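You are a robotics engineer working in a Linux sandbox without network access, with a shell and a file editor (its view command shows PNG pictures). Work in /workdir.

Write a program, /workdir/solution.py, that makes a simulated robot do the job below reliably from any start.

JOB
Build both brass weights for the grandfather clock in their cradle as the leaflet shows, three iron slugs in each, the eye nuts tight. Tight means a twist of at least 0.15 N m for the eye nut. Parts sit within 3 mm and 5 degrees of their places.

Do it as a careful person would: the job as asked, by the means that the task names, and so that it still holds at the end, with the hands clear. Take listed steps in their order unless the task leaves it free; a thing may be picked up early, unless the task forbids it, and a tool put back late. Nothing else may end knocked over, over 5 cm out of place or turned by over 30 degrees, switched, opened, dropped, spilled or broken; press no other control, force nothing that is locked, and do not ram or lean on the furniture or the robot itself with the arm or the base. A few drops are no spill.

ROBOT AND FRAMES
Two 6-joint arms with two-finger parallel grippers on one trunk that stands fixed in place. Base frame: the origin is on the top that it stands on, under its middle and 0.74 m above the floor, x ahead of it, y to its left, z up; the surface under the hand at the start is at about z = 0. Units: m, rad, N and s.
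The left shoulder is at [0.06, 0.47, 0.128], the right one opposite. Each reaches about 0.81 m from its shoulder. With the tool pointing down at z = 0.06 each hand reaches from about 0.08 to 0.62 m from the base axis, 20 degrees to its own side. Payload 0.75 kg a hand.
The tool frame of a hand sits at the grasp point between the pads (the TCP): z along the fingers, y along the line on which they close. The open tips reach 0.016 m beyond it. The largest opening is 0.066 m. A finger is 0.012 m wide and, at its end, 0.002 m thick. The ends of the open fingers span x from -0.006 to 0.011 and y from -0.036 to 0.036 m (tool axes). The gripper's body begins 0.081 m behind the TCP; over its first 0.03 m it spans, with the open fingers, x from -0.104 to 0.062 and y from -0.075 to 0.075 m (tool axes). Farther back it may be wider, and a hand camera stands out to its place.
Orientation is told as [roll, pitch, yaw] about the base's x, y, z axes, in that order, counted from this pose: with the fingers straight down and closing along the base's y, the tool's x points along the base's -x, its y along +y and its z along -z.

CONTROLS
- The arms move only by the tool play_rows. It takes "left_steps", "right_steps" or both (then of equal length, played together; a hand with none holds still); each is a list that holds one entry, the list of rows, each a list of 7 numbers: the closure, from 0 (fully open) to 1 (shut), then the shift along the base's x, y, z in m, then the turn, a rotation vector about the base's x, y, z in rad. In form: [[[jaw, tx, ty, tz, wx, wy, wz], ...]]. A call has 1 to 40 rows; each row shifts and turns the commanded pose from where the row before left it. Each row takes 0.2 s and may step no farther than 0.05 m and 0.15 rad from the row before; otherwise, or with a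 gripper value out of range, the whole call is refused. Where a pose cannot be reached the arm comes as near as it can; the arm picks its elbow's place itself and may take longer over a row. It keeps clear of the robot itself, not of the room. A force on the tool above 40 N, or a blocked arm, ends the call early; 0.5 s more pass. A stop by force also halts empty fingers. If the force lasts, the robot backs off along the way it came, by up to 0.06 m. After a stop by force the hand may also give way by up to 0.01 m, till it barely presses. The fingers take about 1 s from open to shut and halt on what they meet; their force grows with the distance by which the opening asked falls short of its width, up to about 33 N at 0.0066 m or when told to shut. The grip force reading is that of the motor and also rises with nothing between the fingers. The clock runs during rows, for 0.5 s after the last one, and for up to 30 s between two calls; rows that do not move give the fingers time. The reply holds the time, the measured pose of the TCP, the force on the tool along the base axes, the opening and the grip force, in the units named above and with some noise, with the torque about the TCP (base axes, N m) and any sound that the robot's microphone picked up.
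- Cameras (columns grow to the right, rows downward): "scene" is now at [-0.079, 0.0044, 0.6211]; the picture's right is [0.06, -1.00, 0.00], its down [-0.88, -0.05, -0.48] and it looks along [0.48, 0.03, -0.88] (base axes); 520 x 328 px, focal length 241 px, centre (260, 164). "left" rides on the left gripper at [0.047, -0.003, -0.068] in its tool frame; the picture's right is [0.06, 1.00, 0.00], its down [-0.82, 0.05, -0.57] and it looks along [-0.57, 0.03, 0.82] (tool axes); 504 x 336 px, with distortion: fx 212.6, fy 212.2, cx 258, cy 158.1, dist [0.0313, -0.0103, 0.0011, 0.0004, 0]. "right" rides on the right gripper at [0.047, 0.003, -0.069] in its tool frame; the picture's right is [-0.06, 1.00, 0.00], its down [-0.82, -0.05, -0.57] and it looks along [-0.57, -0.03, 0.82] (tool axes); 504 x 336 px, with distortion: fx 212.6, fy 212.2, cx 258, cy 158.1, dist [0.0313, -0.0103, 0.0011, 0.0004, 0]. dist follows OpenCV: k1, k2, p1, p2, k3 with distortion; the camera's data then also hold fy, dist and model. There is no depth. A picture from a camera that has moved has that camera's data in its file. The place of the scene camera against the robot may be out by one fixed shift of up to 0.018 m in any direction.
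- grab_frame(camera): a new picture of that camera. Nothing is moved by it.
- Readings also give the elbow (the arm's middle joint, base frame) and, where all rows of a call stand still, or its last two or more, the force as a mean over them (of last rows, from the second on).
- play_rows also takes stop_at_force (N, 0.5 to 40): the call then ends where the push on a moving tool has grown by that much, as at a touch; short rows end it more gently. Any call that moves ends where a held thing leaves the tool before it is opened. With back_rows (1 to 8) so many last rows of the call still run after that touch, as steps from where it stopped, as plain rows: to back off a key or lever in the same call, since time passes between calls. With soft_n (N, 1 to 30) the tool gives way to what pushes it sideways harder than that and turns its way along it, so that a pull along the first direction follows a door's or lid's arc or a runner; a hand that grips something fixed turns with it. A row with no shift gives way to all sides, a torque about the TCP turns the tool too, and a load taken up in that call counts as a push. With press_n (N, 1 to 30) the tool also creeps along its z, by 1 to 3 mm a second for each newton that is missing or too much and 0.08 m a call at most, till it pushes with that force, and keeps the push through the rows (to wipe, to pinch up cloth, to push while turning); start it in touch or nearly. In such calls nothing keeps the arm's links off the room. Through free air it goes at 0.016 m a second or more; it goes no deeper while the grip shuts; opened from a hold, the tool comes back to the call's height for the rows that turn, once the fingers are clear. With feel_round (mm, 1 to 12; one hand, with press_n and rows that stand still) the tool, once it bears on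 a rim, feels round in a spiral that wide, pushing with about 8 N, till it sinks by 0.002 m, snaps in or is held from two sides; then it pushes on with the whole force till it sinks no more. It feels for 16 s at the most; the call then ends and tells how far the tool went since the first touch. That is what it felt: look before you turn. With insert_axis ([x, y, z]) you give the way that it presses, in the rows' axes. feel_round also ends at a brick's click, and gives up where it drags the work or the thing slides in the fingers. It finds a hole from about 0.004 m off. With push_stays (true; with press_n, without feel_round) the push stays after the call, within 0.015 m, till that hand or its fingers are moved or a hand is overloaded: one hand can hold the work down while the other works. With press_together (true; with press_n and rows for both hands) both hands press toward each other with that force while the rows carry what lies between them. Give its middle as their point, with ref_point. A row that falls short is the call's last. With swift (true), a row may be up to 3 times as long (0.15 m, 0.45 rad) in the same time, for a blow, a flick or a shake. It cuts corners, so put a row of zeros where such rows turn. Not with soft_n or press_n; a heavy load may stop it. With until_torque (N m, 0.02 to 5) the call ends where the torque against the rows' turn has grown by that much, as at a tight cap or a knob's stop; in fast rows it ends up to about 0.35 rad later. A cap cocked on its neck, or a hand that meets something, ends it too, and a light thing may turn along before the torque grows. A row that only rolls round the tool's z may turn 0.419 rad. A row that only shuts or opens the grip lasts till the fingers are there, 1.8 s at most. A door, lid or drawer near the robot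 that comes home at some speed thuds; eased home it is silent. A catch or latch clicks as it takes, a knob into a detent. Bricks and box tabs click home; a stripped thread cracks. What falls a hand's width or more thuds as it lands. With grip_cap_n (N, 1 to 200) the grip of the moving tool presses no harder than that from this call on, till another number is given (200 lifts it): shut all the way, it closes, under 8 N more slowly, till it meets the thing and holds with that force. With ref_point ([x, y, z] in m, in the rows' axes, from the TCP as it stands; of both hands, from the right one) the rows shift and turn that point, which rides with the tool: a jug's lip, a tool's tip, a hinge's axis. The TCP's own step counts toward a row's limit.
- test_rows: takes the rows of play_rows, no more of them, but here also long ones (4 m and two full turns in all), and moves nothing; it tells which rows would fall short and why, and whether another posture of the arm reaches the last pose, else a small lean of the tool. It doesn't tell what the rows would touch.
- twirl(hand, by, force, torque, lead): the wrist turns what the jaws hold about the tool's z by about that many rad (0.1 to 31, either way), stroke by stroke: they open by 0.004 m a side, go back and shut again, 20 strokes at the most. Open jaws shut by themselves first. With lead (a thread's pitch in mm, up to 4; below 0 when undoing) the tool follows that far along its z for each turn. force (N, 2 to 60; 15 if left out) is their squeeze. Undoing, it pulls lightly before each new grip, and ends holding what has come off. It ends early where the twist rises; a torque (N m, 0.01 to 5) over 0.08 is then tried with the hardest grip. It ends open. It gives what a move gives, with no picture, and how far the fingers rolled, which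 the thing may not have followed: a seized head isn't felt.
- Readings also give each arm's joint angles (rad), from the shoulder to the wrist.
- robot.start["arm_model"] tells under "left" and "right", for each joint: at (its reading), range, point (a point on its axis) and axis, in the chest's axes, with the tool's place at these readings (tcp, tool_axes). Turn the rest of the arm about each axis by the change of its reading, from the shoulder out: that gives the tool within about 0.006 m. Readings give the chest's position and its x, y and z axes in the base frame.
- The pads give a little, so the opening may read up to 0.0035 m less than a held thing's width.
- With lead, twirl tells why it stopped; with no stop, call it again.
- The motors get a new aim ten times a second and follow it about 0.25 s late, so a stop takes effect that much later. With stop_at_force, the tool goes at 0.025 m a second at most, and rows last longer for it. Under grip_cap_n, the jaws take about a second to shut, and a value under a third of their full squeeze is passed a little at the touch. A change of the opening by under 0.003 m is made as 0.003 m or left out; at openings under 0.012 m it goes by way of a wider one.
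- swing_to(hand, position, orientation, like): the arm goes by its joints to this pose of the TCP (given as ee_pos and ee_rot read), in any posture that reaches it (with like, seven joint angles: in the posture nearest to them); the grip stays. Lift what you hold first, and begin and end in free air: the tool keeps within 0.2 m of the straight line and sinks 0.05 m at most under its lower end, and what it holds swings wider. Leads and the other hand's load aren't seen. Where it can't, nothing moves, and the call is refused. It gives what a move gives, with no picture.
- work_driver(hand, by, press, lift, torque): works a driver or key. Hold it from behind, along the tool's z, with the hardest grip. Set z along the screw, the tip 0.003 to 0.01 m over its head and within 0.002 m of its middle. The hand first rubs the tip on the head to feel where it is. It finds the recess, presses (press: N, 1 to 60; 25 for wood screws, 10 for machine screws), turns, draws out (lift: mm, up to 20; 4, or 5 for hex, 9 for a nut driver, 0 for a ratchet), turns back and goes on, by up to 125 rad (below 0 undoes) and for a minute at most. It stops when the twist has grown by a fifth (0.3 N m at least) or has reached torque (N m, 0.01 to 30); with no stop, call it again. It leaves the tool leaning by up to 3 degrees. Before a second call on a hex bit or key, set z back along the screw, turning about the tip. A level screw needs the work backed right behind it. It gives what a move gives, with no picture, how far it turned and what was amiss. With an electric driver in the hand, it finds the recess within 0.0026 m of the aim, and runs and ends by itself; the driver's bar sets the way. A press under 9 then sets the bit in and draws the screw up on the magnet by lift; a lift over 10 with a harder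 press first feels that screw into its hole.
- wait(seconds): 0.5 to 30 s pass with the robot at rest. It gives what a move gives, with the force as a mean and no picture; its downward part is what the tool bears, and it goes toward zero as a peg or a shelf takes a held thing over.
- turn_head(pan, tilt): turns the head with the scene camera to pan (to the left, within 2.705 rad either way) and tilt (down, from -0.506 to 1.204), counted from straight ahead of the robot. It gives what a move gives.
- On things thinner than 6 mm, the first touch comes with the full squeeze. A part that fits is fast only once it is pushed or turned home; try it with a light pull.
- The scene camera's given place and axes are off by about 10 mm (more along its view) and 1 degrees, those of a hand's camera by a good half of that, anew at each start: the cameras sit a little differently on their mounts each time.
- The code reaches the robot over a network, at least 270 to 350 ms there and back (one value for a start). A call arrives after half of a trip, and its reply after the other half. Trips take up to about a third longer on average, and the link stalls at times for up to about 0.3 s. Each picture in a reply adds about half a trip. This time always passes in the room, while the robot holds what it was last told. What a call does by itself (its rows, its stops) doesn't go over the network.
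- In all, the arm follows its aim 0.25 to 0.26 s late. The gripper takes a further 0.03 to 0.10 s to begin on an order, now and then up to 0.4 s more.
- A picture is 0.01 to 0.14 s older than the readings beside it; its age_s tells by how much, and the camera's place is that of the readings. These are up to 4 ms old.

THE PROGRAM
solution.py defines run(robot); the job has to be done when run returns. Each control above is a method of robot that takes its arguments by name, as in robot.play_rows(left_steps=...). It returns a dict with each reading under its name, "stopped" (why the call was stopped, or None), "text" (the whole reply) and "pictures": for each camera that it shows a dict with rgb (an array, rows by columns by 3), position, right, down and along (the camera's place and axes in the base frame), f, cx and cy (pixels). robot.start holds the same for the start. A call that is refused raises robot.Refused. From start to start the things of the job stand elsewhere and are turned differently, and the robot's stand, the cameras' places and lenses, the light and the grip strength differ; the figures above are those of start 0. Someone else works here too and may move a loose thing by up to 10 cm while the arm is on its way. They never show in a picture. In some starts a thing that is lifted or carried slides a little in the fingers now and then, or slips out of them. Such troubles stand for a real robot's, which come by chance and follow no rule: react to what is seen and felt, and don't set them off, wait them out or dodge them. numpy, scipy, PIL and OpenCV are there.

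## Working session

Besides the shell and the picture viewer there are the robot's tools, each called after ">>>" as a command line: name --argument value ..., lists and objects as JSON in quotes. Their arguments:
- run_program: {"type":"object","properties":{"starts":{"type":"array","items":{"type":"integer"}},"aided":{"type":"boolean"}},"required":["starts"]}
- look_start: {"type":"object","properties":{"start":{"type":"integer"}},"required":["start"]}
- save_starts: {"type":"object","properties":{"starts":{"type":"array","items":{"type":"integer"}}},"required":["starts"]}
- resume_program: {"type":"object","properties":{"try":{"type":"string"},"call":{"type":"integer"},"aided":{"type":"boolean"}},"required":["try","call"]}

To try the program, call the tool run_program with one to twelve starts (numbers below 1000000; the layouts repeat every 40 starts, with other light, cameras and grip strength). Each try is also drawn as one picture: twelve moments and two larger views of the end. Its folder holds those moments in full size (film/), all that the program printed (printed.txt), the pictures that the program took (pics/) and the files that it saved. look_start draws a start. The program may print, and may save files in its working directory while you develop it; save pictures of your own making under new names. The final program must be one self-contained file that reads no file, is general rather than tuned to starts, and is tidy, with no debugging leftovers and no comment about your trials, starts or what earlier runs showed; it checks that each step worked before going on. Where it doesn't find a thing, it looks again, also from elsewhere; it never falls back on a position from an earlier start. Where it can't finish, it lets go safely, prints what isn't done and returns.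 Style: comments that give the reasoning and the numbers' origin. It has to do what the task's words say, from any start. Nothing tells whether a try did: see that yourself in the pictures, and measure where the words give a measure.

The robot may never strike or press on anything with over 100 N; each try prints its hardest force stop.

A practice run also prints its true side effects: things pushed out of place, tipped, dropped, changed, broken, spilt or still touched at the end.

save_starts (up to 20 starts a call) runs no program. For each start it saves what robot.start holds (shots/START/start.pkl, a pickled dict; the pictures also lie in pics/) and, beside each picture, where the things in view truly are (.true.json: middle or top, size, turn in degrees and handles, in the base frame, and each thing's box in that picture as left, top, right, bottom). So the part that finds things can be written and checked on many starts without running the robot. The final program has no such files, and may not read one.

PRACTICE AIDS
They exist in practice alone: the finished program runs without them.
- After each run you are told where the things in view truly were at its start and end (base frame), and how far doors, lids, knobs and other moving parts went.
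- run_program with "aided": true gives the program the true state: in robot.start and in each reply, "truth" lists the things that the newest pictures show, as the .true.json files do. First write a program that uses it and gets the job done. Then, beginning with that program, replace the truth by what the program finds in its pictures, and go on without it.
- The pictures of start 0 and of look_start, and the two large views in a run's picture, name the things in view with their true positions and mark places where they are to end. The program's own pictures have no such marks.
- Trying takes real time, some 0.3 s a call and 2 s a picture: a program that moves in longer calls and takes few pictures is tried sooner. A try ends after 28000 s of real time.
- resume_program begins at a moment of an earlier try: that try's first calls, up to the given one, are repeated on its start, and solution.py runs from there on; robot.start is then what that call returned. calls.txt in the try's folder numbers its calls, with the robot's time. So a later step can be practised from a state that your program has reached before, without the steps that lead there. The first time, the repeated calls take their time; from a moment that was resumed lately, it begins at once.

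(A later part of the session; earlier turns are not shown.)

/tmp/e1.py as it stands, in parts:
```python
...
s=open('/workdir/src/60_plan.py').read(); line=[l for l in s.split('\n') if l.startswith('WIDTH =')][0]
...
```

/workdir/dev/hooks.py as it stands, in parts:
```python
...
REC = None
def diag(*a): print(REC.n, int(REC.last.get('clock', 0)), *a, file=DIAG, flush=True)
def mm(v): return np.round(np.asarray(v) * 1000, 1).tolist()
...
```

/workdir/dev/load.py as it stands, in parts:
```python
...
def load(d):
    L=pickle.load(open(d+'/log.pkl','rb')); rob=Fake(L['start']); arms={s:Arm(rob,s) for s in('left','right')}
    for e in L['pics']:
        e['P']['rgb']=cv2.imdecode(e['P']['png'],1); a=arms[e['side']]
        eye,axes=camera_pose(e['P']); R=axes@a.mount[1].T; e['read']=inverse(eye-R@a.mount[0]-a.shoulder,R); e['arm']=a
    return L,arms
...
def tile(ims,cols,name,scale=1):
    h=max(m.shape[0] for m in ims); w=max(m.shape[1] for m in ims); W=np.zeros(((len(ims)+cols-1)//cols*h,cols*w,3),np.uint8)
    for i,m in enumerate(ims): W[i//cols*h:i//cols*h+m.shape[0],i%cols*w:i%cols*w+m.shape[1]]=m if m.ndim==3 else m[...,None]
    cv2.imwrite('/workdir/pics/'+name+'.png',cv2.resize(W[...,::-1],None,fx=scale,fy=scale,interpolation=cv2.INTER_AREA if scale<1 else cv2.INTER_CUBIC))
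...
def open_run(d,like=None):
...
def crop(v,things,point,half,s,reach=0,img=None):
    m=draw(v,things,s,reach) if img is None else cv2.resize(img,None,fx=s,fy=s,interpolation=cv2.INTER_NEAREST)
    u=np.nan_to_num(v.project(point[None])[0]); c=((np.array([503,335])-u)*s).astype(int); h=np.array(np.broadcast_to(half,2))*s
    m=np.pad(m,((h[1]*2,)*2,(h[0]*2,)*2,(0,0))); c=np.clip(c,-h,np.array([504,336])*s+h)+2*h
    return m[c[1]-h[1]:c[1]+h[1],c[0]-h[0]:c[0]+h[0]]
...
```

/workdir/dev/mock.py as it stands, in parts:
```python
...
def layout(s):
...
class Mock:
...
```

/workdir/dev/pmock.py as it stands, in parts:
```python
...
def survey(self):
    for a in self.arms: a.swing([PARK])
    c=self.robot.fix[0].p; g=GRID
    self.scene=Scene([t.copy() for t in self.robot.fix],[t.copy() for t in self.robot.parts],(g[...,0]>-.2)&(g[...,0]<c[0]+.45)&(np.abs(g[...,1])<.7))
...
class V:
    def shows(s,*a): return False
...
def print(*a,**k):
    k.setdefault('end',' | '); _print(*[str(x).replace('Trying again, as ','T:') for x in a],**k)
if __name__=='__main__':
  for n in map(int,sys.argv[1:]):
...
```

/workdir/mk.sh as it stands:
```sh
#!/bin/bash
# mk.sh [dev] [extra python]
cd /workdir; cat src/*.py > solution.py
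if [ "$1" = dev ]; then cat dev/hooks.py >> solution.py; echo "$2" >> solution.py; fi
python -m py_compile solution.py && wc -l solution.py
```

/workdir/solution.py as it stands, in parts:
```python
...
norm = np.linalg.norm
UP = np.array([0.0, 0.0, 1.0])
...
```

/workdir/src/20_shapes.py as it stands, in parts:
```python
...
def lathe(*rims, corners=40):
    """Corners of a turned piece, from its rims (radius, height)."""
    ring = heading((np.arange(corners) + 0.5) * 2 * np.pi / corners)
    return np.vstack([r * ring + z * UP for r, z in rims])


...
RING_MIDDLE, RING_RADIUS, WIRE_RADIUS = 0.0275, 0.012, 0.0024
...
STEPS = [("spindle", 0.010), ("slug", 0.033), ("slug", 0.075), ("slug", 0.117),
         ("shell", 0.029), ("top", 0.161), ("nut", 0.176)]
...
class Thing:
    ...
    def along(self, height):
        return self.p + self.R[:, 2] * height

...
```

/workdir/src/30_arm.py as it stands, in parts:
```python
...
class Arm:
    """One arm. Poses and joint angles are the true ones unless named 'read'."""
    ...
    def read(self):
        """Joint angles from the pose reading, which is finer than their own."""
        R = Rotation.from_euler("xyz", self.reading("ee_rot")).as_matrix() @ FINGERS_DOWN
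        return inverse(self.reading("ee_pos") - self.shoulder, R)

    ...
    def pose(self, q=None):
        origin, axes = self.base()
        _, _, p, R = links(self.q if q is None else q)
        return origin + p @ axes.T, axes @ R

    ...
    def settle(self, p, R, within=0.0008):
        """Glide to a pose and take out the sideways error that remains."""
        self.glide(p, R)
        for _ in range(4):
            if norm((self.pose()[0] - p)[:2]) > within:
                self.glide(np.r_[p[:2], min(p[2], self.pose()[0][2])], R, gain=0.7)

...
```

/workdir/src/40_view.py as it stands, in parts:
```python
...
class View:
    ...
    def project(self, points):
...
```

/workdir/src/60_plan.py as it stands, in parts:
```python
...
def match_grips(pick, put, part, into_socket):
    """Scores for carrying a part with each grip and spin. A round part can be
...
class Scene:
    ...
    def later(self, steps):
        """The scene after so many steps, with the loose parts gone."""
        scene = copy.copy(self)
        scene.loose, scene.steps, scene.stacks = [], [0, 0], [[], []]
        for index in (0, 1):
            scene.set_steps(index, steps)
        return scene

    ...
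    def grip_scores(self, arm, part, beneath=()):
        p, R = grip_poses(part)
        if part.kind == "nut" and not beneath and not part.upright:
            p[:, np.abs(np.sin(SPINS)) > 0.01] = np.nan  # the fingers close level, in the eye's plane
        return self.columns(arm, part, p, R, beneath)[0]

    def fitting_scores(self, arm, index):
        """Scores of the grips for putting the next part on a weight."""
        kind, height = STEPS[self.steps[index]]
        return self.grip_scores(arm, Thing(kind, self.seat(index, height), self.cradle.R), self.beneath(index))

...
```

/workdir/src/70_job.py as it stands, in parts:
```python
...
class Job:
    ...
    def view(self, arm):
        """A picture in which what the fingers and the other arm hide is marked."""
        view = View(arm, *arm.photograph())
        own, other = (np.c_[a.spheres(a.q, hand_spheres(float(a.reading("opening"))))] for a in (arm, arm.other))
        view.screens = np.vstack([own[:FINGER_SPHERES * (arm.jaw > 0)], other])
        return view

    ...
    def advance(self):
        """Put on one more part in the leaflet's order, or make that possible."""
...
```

```bash
cd /workdir && cat > dev/ev_reach.py <<'EOF'
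exec(open('dev/pmock.py').read().split("if __name__=='__main__'")[0]); print=_print
for n in map(int,sys.argv[1:]):
    if layout(n) is None: continue
    m=Mock(n); j=Job(m); j.survey(); s=j.scene; out=[]
    for t in s.loose:
        step=[k for k,_ in STEPS].index(t.kind); l=s.later(step); l.loose=[u for u in s.loose if [k for k,_ in STEPS].index(u.kind)>step]+[t]
        picks={a:l.grip_scores(a,t) for a in j.arms}
        b=max(p.max() for p in picks.values())
        on=max(match_grips(picks[a],l.fitting_scores(a,i),t,t.kind=='spindle').max() for a in j.arms for i in (0,1))
        if b<0.4 or on<0.4: out.append('%s(%.0f,%.0f) %.2f/%.2f'%(t.kind[:3],t.p[0]*1e3,t.p[1]*1e3,b,on))
    print(n,'c(%.0f,%.0f)'%tuple(s.cradle.p[:2]*1e3),*out)
EOF
OMP_NUM_THREADS=1 python dev/ev_reach.py $(seq 0 39)
```

```text
0 c(280,-20) slu(383,-34) 0.41/0.02 nut(209,-359) 0.36/-0.59
1 c(330,-70) slu(439,31) 0.96/0.11 nut(345,-292) 1.00/-0.90
2 c(330,30) slu(156,353) 0.92/0.27 slu(422,-10) -0.04/-0.14 slu(442,121) 0.88/0.38
3 c(180,30) slu(130,329) 0.92/0.27 slu(309,-15) 0.84/0.18 nut(211,-330) 0.88/0.05
4 c(380,30) slu(217,405) 0.92/0.27 slu(453,-21) -0.35/-0.34
5 c(380,-120) nut(546,-338) -1.00/-0.90
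6 c(330,-70) slu(191,399) 0.91/0.27
7 c(380,-120) nut(76,-315) -1.00/-0.90
8 c(380,-20) slu(458,-42) -0.18/-0.26 nut(504,-130) -1.00/-0.90
9 c(330,-120) nut(250,-240) 0.74/0.23
10 c(330,-70) nut(259,-154) -1.00/-0.90
11 c(330,-20) slu(427,97) 0.67/0.10 nut(434,-177) -1.00/-0.90 nut(57,-254) 0.99/0.05
12 c(330,-20) nut(187,-170) 0.32/-0.36
13 c(280,-120) slu(99,331) 0.56/0.26 nut(365,-303) -1.00/-0.90 nut(108,-330) -1.00/-0.90
14 c(330,-70) slu(436,-27) 0.63/0.39
15 c(380,-20) slu(116,321) 0.92/0.27 slu(488,112) 0.96/0.37 top(465,-150) 0.69/0.31
16 c(330,80) slu(202,418) 0.92/0.27 slu(429,158) 0.23/0.02 slu(438,77) 0.69/0.12 nut(402,-54) -1.00/-0.90
17 c(230,-120) slu(322,-48) 0.12/0.02 slu(120,-60) 0.83/0.30 nut(71,-180) 0.60/-0.73 nut(289,-142) -1.00/-0.90
18 c(330,-20)
19 c(380,-20) nut(308,-120) -1.00/-0.90
20 c(330,30) nut(278,-39) -1.00/-0.90
21 c(330,30) slu(151,350) 0.92/0.27 nut(208,-290) 1.00/-0.90
22 c(380,30) slu(470,50) -0.03/-0.22 nut(309,-165) 0.99/-0.90
23 c(380,30) slu(478,100) 0.33/0.15 slu(483,177) 0.95/0.25
24 c(330,30) slu(156,339) 0.92/0.27
25 c(380,-20) nut(103,-343) -1.00/-0.90 nut(260,-190) -1.00/-0.90
26 c(330,80)
27 c(380,-20) nut(482,-326) 0.99/-0.90
28 c(330,-70) slu(431,-96) 0.35/0.02 slu(434,19) 0.58/-0.01 nut(375,-250) 0.23/-0.90 nut(73,-343) -1.00/-0.90
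29 c(330,-70) slu(178,348) 0.92/0.27 nut(416,-417) 0.99/-0.90
30 c(280,-20) nut(168,-83) -0.63/-0.90
31 c(280,80) slu(375,119) -0.01/-0.15
32 c(380,-20) slu(187,365) 0.92/0.27 nut(659,-319) -1.00/-0.90 nut(331,-143) -1.00/-0.90
33 c(380,-20) slu(469,-91) 0.02/-0.07 nut(214,-108) 0.98/0.28
34 c(380,-120) slu(447,16) 0.85/0.09
35 c(330,80) slu(183,386) 0.92/0.27 nut(121,-373) -1.00/-0.90 nut(141,-4) 0.98/-0.07
36 c(380,-120) nut(437,-216) -1.00/-0.90
37 c(330,80) slu(221,464) 0.92/0.27 nut(328,-275) 0.99/0.10
38 c(330,-70) nut(508,-374) -1.00/-0.90 nut(386,-526) 1.00/-0.90
39 c(380,-70) slu(226,413) 0.92/0.35 nut(169,-138) 0.83/-0.42
```

```bash
cd /workdir && cat > dev/exp_drag.py <<'EOF'
RESUME=('029_start87', 781)
_lower = Arm.lower
class Done(Exception): pass
def nuts(): return [(x['centre'], x['yaw']) for x in REC.pics[-1]['truth'] if x['name'] == 'eye nut']
def lower2(arm, p, R, tight=(), near=0.002):
    job = JOB; v = job.view(arm); diag('PIC', v.number, nuts(), 'tip', mm(arm.pose()[0] + 0.016 * arm.pose()[1][:, 2]), R[:, 2], R[:, 1])
    nut = [t for t in job.scene.loose if t.kind == 'nut'][0]
    diag('eye', mm(nut.along(RING_MIDDLE)))
    for d in ((0, 0), (0.003, 0), (-0.003, 0), (0, 0.003), (0, -0.003)):
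        pp = p + d[0] * R[:, 0] * [1, 1, 0] + d[1] * R[:, 1]
        arm.settle(pp + 0.016 * UP, R)
        left = _lower(arm, pp, R, [0.007])
        v = job.view(arm); diag('PIC', v.number, nuts(), 'tip', mm(arm.pose()[0] + 0.016 * arm.pose()[1][:, 2]))
        if left < 0.0035: break
    Arm.lower = _lower
    return left
Arm.lower = lower2
def _build(job):
    global JOB
    JOB = job
    job.advance()
    v = job.view(job.arms[1]); diag('PIC', v.number, nuts(), [mm(t.middle) for t in job.scene.loose])
Job.build = _build
Job.finish = lambda j: None
EOF
./mk.sh dev "$(cat dev/exp_drag.py)"
```

```text
2044 solution.py
```

>>> resume_program --try "029_start87" --call 781 --aided true

```text
start 87: the program ran to its end; ended at 1550 s after 80 calls; force stops 4, the hardest at 43 N; side effects: none; picture: runs/031_start87/film.png
truly, at the start (base frame, m): weight spindle middle [0.487, 0.02, 0.087], turned 122.0 degrees; iron slug middle [0.239, -0.073, 0.021], turned 6.0 degrees; iron slug middle [0.165, 0.202, 0.021], turned 125.0 degrees; iron slug middle [0.23, -0.166, 0.021], turned -45.0 degrees; brass shell middle [0.518, -0.286, 0.069], turned 163.0 degrees; brass top middle [0.305, -0.265, 0.008], turned 101.0 degrees; weight spindle middle [0.488, -0.157, 0.087], turned 82.0 degrees; iron slug middle [0.378, 0.135, 0.021], turned -93.0 degrees; iron slug middle [0.25, 0.155, 0.021], turned -49.0 degrees; iron slug middle [0.27, 0.269, 0.021], turned 54.0 degrees; brass shell middle [0.403, -0.46, 0.069], turned 52.0 degrees; brass top middle [0.12, -0.23, 0.008], turned 51.0 degrees; eye nut middle [0.086, -0.333, 0.006], turned 30.0 degrees; eye nut middle [0.31, -0.427, 0.006], turned -14.0 degrees; parts board middle [0.49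, 0.16, 0.009], turned -90.0 degrees; leaflet middle [0.679, -0.12, 0.133], turned -90.0 degrees
truly, at the end (base frame, m): weight spindle middle [0.38, -0.06, 0.097], turned 90.0 degrees; brass shell middle [0.38, -0.18, 0.098], turned 177.0 degrees; brass top middle [0.38, -0.059, 0.169], turned 145.0 degrees; weight spindle middle [0.38, -0.18, 0.097], turned 176.0 degrees; iron slug middle [0.38, -0.181, 0.138], turned 161.0 degrees; iron slug middle [0.38, -0.06, 0.138], turned -53.0 degrees; brass shell middle [0.38, -0.06, 0.098], turned -166.0 degrees; brass top middle [0.38, -0.18, 0.168], turned 87.0 degrees; eye nut middle [0.38, -0.18, 0.197], turned 17.0 degrees
Weight 1: done.
Weight 2: not done: nut.
clock 1549.2 calls 80 cpu 3
```

```bash
cd /workdir; cut -c1-330 runs/031_start87/diag.txt | head -40; python - <<'EOF'
exec(open('dev/load.py').read())
L=open_run('031_start87'); n=len(L['pics']); ims=[]
for i in range(min(n,6)):
    v=L['view'](i); ims.append(crop(v,[],np.array([.085,-.335,.005]),(70,48),3))
tile(ims,3,'dbg')
EOF
```

```text
0 1439 CHECKPOINT [7, 6]
0 1439 RELAY nut[75.3, -315.0, 11.3]
0 1439 DRAG nut[75.3, -315.0, 11.3]
2 1447    locate nut [75.3, -316.2, 11.3] sup 37 0.87 pics [0] err [-1.4, -1.4, 0.6] tilt 103.0/103 yaw 117.2/30.0
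8 1459 PIC 1 [([0.086, -0.333, 0.006], 30.0), ([0.38, -0.18, 0.197], 17.0)] tip [87.1, -343.1, 26.4] [-0.0971 -0.5507 -0.829 ] [-0.9848  0.1736  0.    ]
8 1459 eye [87.5, -340.1, 5.1]
20 1475    lower right give 0.41 left 6.5 err [0.6, 0.2, 6.3] calls 8 12.5:0.0,0.6/1 11.1:-0.1,0.4/1 9.3:-0.3,-1.2/0 7.3:-0.2,-0.1/-0 6.7:0.1,-0.1/1 6.5:0.4,0.0/2 6.5:0.5,0.0/4
21 1475 PIC 2 [([0.087, -0.333, 0.006], 30.0), ([0.38, -0.18, 0.197], 17.0)] tip [87.6, -342.6, 8.7]
32 1489    lower right give 0.40 left 5.6 err [-0.2, -0.1, 5.6] calls 10 13.0:-0.3,0.5/1 10.9:0.4,-1.1/0 9.5:0.2,-0.1/0 7.8:-0.6,0.4/0 6.4:-0.6,0.0/0 5.9:-0.5,0.2/1 5.9:-0.5,0.1/3 5.6:-0.2,-0.1/4 5.6:-0.2,-0.1/6
33 1489 PIC 3 [([0.087, -0.333, 0.006], 30.0), ([0.38, -0.18, 0.197], 17.0)] tip [86.4, -345.3, 8.0]
46 1506    lower right give 0.41 left 7.2 err [0.1, -0.4, 7.3] calls 8 11.7:0.0,2.8/-0 10.2:0.3,1.5/-0 8.8:0.1,0.1/-0 7.5:0.1,-0.4/0 7.4:0.1,-0.5/1 7.3:0.1,-0.4/3 7.2:0.1,-0.4/4
47 1506 PIC 4 [([0.087, -0.333, 0.006], 30.0), ([0.38, -0.18, 0.197], 17.0)] tip [87.6, -340.8, 9.7]
55 1516    lower right give 0.41 left 8.3 err [-0.6, 0.1, 8.4] calls 7 12.1:-0.9,-1.1/0 10.8:-0.5,-0.3/0 8.8:-0.4,0.2/-0 8.4:-0.5,0.3/1 8.4:-0.6,0.3/2 8.3:-0.6,0.2/4
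56 1516 PIC 5 [([0.087, -0.333, 0.006], 30.0), ([0.38, -0.18, 0.197], 17.0)] tip [83.5, -342.1, 10.7]
69 1533    lower right give 0.40 left 4.1 err [0.6, -0.9, 4.1] calls 10 12.2:0.3,1.0/0 10.7:0.7,2.5/0 9.4:0.1,1.5/0 7.8:0.3,1.1/0 6.4:-0.2,0.0/0 5.4:-0.2,-1.2/1 4.5:-0.3,-1.4/2 4.4:-0.2,-1.4/3 4.1:0.5,-1.0/4
70 1533 PIC 6 [([0.087, -0.333, 0.007], 30.0), ([0.38, -0.18, 0.197], 17.0)] tip [90.6, -344.3, 6.5]
80 1549 PIC 7 [([0.109, -0.202, 0.006], 48.0), ([0.38, -0.18, 0.197], 17.0)] [[113.5, -218.0, 6.6]]
```

View /workdir/pics/dbg.png

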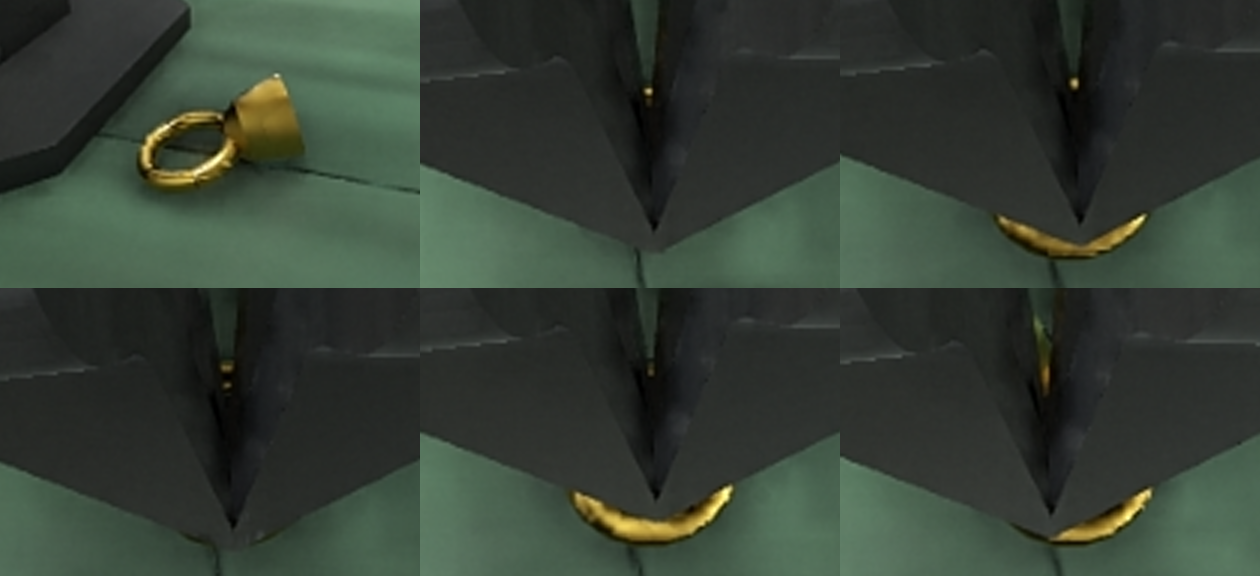

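```bash
cd /workdir && sed -n 140,323p src/50_find.py
```

```text
                wrong = np.maximum(wrong, 0.3 * high * (hit < 0.1))
                good, bad = good + hit.sum(), bad + (wrong * (1 - hit)).sum()
    return good - bad, (good - bad) / (good + bad + 5)


CELL = 0.004
GRID = np.dstack([*np.meshgrid(np.arange(-0.3, 0.9, CELL), np.arange(-0.75, 0.75, CELL), indexing="ij"),
                  np.zeros((300, 375))])


def plan_of(views, height):
    """A level slice through the scene: for each material, the share of the
    views that show it at each cell. A view in which something else is in the
    way counts for little."""
    votes = {name: np.zeros(GRID.shape[:2]) for name in ("table", "brass", "iron", "wood", "free")}
    for view in views:
        uv = view.project(GRID + height * UP)
        near = norm(GRID - view.eye, axis=-1) < min(0.65, 3 * view.eye[2])
        for name in votes:
            votes[name] += near * view.looks(name, uv)
    free, table = votes.pop("free"), votes["table"]
    plan = {name: count / (0.8 * (count + table * (name != "table")) + 0.2 * free + 0.3)
            for name, count in votes.items()}
    return plan | {"seen": free}


def find_block(kind, inside, around, yaws):
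    """The best place for a block's footprint: on 'inside', within 'around'."""
    half = PIECES[kind][0][1].max(0)
    offsets = np.dstack(np.mgrid[-70:71, -70:71]) * CELL
    best = -np.inf, None
    for yaw in yaws:
        over = (np.abs(offsets @ turn(2, yaw)[:2, :2]) - half[:2]).max(-1)
        body, border = over < 0, (over > 0.004) & (over < 0.024)
        score = (cv2.filter2D(inside, -1, body / body.sum(), borderType=cv2.BORDER_CONSTANT)
                 + cv2.filter2D(around, -1, border / border.sum(), borderType=cv2.BORDER_CONSTANT))
        if score.max() > best[0]:
            best = score.max(), Thing(kind, GRID.reshape(-1, 3)[score.argmax()], turn(2, yaw))
    return best


def find_fixtures(views):
    """The cradle, the parts board and the leaflet, or None."""
    plan = plan_of(views, 0.02)
    wood, fixtures = plan["wood"], []
    for kind, yaws in (("cradle", np.arange(-30, 31, 5)), ("board", np.arange(-90, 90, 6))):
        score, thing = find_block(kind, wood, plan["table"] - plan["wood"], rad(yaws))
        if score < 1:
            return None
        fit(views, [thing], (7, 5, 3, 2))
        wood = wood - 2 * (thing.solids()[0].distance(GRID) < 0.01)
        fixtures.append(thing)
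    # The leaflet stands behind the cradle, on the one large patch where no
    # view shows table.
    table = ramp(plan_of(views, 0.0)["table"], 0.1, 0.4)
    ahead = GRID[..., 0] - fixtures[0].p[0]
    zone = (ahead > 0.05) & (ahead < 0.45) & (np.abs(GRID[..., 1]) < 0.5)
    score, leaflet = find_block("leaflet", zone * (1 - table), table, rad(np.arange(-20, 21, 2)))
    return fixtures + [leaflet] if score >= 1 else None


# How parts come to rest: the tilt of their axis, how far up it the middle of
# what touches the table is, and the headings worth trying. The usual ways come
# first, then those of a part that has tipped over or fallen.
RESTING = [[("slug", 0, 0.02, [0]), ("shell", 0, 0.01, [0]), ("top", 0, 0.01, [0]),
            ("spindle", 0, 0.018, [0]), ("nut", 103, 0.018, range(0, 360, 30))],
           [("spindle", 33, 0.014, range(0, 360, 15)), ("spindle", 100, 0.014, range(0, 360, 12)),
            ("slug", 90, 0.021, range(0, 180, 30)), ("shell", 90, 0.069, range(0, 180, 15)),
            ("nut", 0, 0.01, range(0, 180, 45)), ("top", 180, 0.01, [0])]]


def resting(kind, spot, tilt, up_axis, azimuth):
    thing = Thing(kind, np.zeros(3), turn(2, azimuth) @ turn(1, tilt))
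    lowest = min(corners[:, 2].min() for _, corners in thing.pieces())
    thing.p = (spot - up_axis * thing.R[:, 2]) * [1, 1, 0] - lowest * UP
    return thing


def identify(views, spot, material, area):
    """The part that best explains a patch of brass or iron, or None."""
    views = sorted((view for view in views if view.shows(spot, 0.6)), key=lambda view: norm(view.eye - spot))[:8]
    best, count, share = None, 0, 0
    for ways in RESTING:
        guesses = [resting(kind, spot, rad(tilt), up_axis, rad(azimuth))
                   for kind, tilt, up_axis, azimuths in ways for azimuth in azimuths
                   if PIECES[kind][0][0] == material and (area < 0.0016 if kind == "nut" else area > 0.0007)]
        for guess in guesses:
            fit(views, [guess], (6, 4), pointing=0.0003)
        for guess in sorted(guesses, key=lambda guess: -support(views, guess)[0])[:3]:
            fit(views, [guess], (4, 3, 2), pointing=0.0003)
            if support(views, guess)[0] > count:
                best, (count, share) = guess, support(views, guess)
        if share > 0.75:
            break
    return best if share > 0.45 and count > 30 else None


def find_parts(views, known):
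    """All parts on the table that these views show, but for the known things."""
    plan, parts = plan_of(views, 0.011), []
    points = GRID + 0.011 * UP
    solids = solids_of(known) + MAST
    clear = gaps(points, np.zeros(1), solids + [post(0.06, y, 0.09, 0.1) for y in (-0.47, 0.47)]) > 0.002
    clear &= (plan["seen"] > 1.5) & (ndimage.uniform_filter(plan["table"], 30) > 0.25)
    for material in ("brass", "iron"):
        patches = ndimage.binary_fill_holes(clear & (plan[material] > 0.5))
        while True:
            density = ndimage.gaussian_filter(patches * 1.0, 0.014 / CELL)
            if density.max() < 0.12:
                break
            labels, _ = ndimage.label(patches)
            peak = np.unravel_index((density * patches).argmax(), density.shape)
            patch = labels == labels[peak]
            near = patch & (norm(GRID - GRID[peak], axis=-1) < 0.04)
            part = identify(views, GRID[near].mean(0), material, near.sum() * CELL**2)
            if part is None and patch.sum() > 1.3 * near.sum():
                part = identify(views, GRID[patch].mean(0), material, patch.sum() * CELL**2)
            if part is not None and gaps(part.spheres()[:, :3], np.zeros(1), solids).min() > 0.004:
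                parts.append(part)
                solids += part.solids()
                patches &= gaps(points, np.zeros(1), part.solids()) > 0.008
            patches &= ~near | (norm(GRID - GRID[peak], axis=-1) > 0.03)
    return parts


def calibrate(views, fixtures, parts):
    """Fine calibration on the cradle, the board and the standing parts. From
    afar the thin brass discs show only their bright face, so their height is
    left a little free."""
    things = fixtures[:2] + [part for part in parts if part.upright]
    spread = [ON_TABLE + 0.002 * np.eye(6)[2] * (thing.kind in ("top", "spindle")) for thing in things]
    fit(views, things, (6, 4, 3, 2, 2), spread, calibrate=True)
    for part in parts:
        part.p[2] *= not part.upright


def fit_held(views, held, p, R, references):
    """Fit a part in a hand at the pose (p, R) together with things that stand
    near it; the last view is from that hand. The pads fix the part along the
    tool's y, but it may have slid and swivelled between them, so the fit starts
    from several guesses. Gives the share of its support, the part and the things."""
    cocking = 0.1 if held.kind == "nut" else 0.02
    spread = [(0.004, 0.0007, 0.004, cocking, 0.08, cocking)]
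    spread += [(0.0012, 0.0012, 0.0008, 0, 0, 0) if thing.kind == "cradle"
               else (0.0012, 0.0012, 0.0008, 0.006, 0.006, 0) for thing in references]
    axes = [R] + [np.eye(3)] * len(references)
    pointing = np.array([0.005] * (len(views) - 1) + [0.0015])

    def attempt(slide, swivel):
        part = held.carried_by(p, R @ turn(1, rad(swivel)))
        part.p = part.p - slide * UP
        things = [part] + [thing.copy() for thing in references]
        for view in views:
            view.eye, view.axes = view.arm.camera(view.read)
        fit(views, things, (7, 5, 4, 3, 2, 2), spread, axes, pointing)
        return *support(views, part), part, things[1:]

    guesses = [(slide, swivel) for slide in (0, 0.005, 0.01) for swivel in (0, -5, 5, -12, 12, -20, 20)]
    counts = [attempt(*guess)[0] for guess in guesses]
    return attempt(*guesses[np.argmax(np.array(counts) >= max(counts) - 0.05 * abs(max(counts)))])[1:]


def boss_yaw(views, spindle):
    """How far a spindle's square boss is turned from its present axes: the yaw
    at which its upright corners best account for the steps in these side views."""
    yaws, across = rad(np.arange(0, 90)), np.arange(-0.013, 0.0131, 0.0002)
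    scores = np.zeros(len(yaws))
    for view in views:
        eye = (view.eye - spindle.p) @ spindle.R
        side = heading(bearing(eye) + np.pi / 2)
        grid = across[:, None] * side + np.linspace(0.002, 0.009, 8)[:, None, None] * UP
        strip = sample(view.rgb, view.project(spindle.p + grid @ spindle.R.T)).astype(np.float32)
        step = np.sqrt(norm(ndimage.gaussian_filter1d(strip.mean(0), 2, axis=0, order=1), axis=1))
        faces = heading(yaws[:, None] + np.arange(4) * np.pi / 2)
        corners = 0.007 * (faces + np.roll(faces, 1, 1))
        facing = faces @ eye > 0.007
        places = corners @ side / (1 - corners @ eye / (eye @ eye))
        places[~(facing | np.roll(facing, 1, 1))] = 1
        # The spindle may appear up to a millimetre beside its place in each view.
        shifts = np.arange(-0.0012, 0.0013, 0.0002)
        miss = np.abs(across - places[..., None, None] - shifts[:, None]).min(1)
        match = np.exp(-(miss / 0.0005)**2) @ (step / step.mean() - 1)
        scores += (match - (shifts / 0.001)**2).max(1)
    return yaws[ndimage.gaussian_filter1d(scores, 1.5, mode="wrap").argmax()]
```

```bash
cd /workdir && cat > /tmp/t.py <<'EOF'
exec(open('dev/load.py').read())
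L=open_run('029_start87'); ims=[]
box=lambda h,z0,z1:np.array([(0.06+i*h,-0.47+j*h,z) for i in(-1,1) for j in(-1,1) for z in (z0,z1)])
c=[]
for n,e in enumerate(L['pics']):
    v=L['view'](n); p=np.array([.09,-.39,.02])
    if v.shows(p,0.5): c.append((norm(v.eye-p),n))
print(c)
for _,n in sorted(c)[:1]+sorted(c)[-3:]:
    v=L['view'](n); m=cv2.resize(v.rgb,None,fx=1.3,fy=1.3)
    for P,col in ((lathe((0.12,0),corners=80)+[.06,-.47,0],(255,0,255)),(lathe((0.085,0.08),(0.085,0.17),corners=60)+[.06,-.47,0],(255,255,0)),(np.array([(0.06+a,-0.47+b,0) for t in np.linspace(-.102,.102,30) for a,b in ((t,.102),(.102,t),(-.102,t))]),(0,255,255))):
        for u in v.project(P):
            if np.isfinite(u).all() and np.abs(u).max()<2000: cv2.circle(m,tuple(np.int32(u*1.3)),1,col,-1)
    ims.append(m[::-1,::-1])
tile(ims,2,'dbg')
EOF
OMP_NUM_THREADS=1 python /tmp/t.py
```

```text
[(np.float64(0.4327472859753833), 13), (np.float64(0.44260880672115943), 19), (np.float64(0.4724900682294489), 22), (np.float64(0.3944615300033989), 49), (np.float64(0.3118071755661745), 55), (np.float64(0.2833204288922468), 96), (np.float64(0.30812828844823026), 115), (np.float64(0.1872221153218389), 126), (np.float64(0.19148156636051564), 127), (np.float64(0.20057977558386092), 128), (np.float64(0.1933905524687), 129)]
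```

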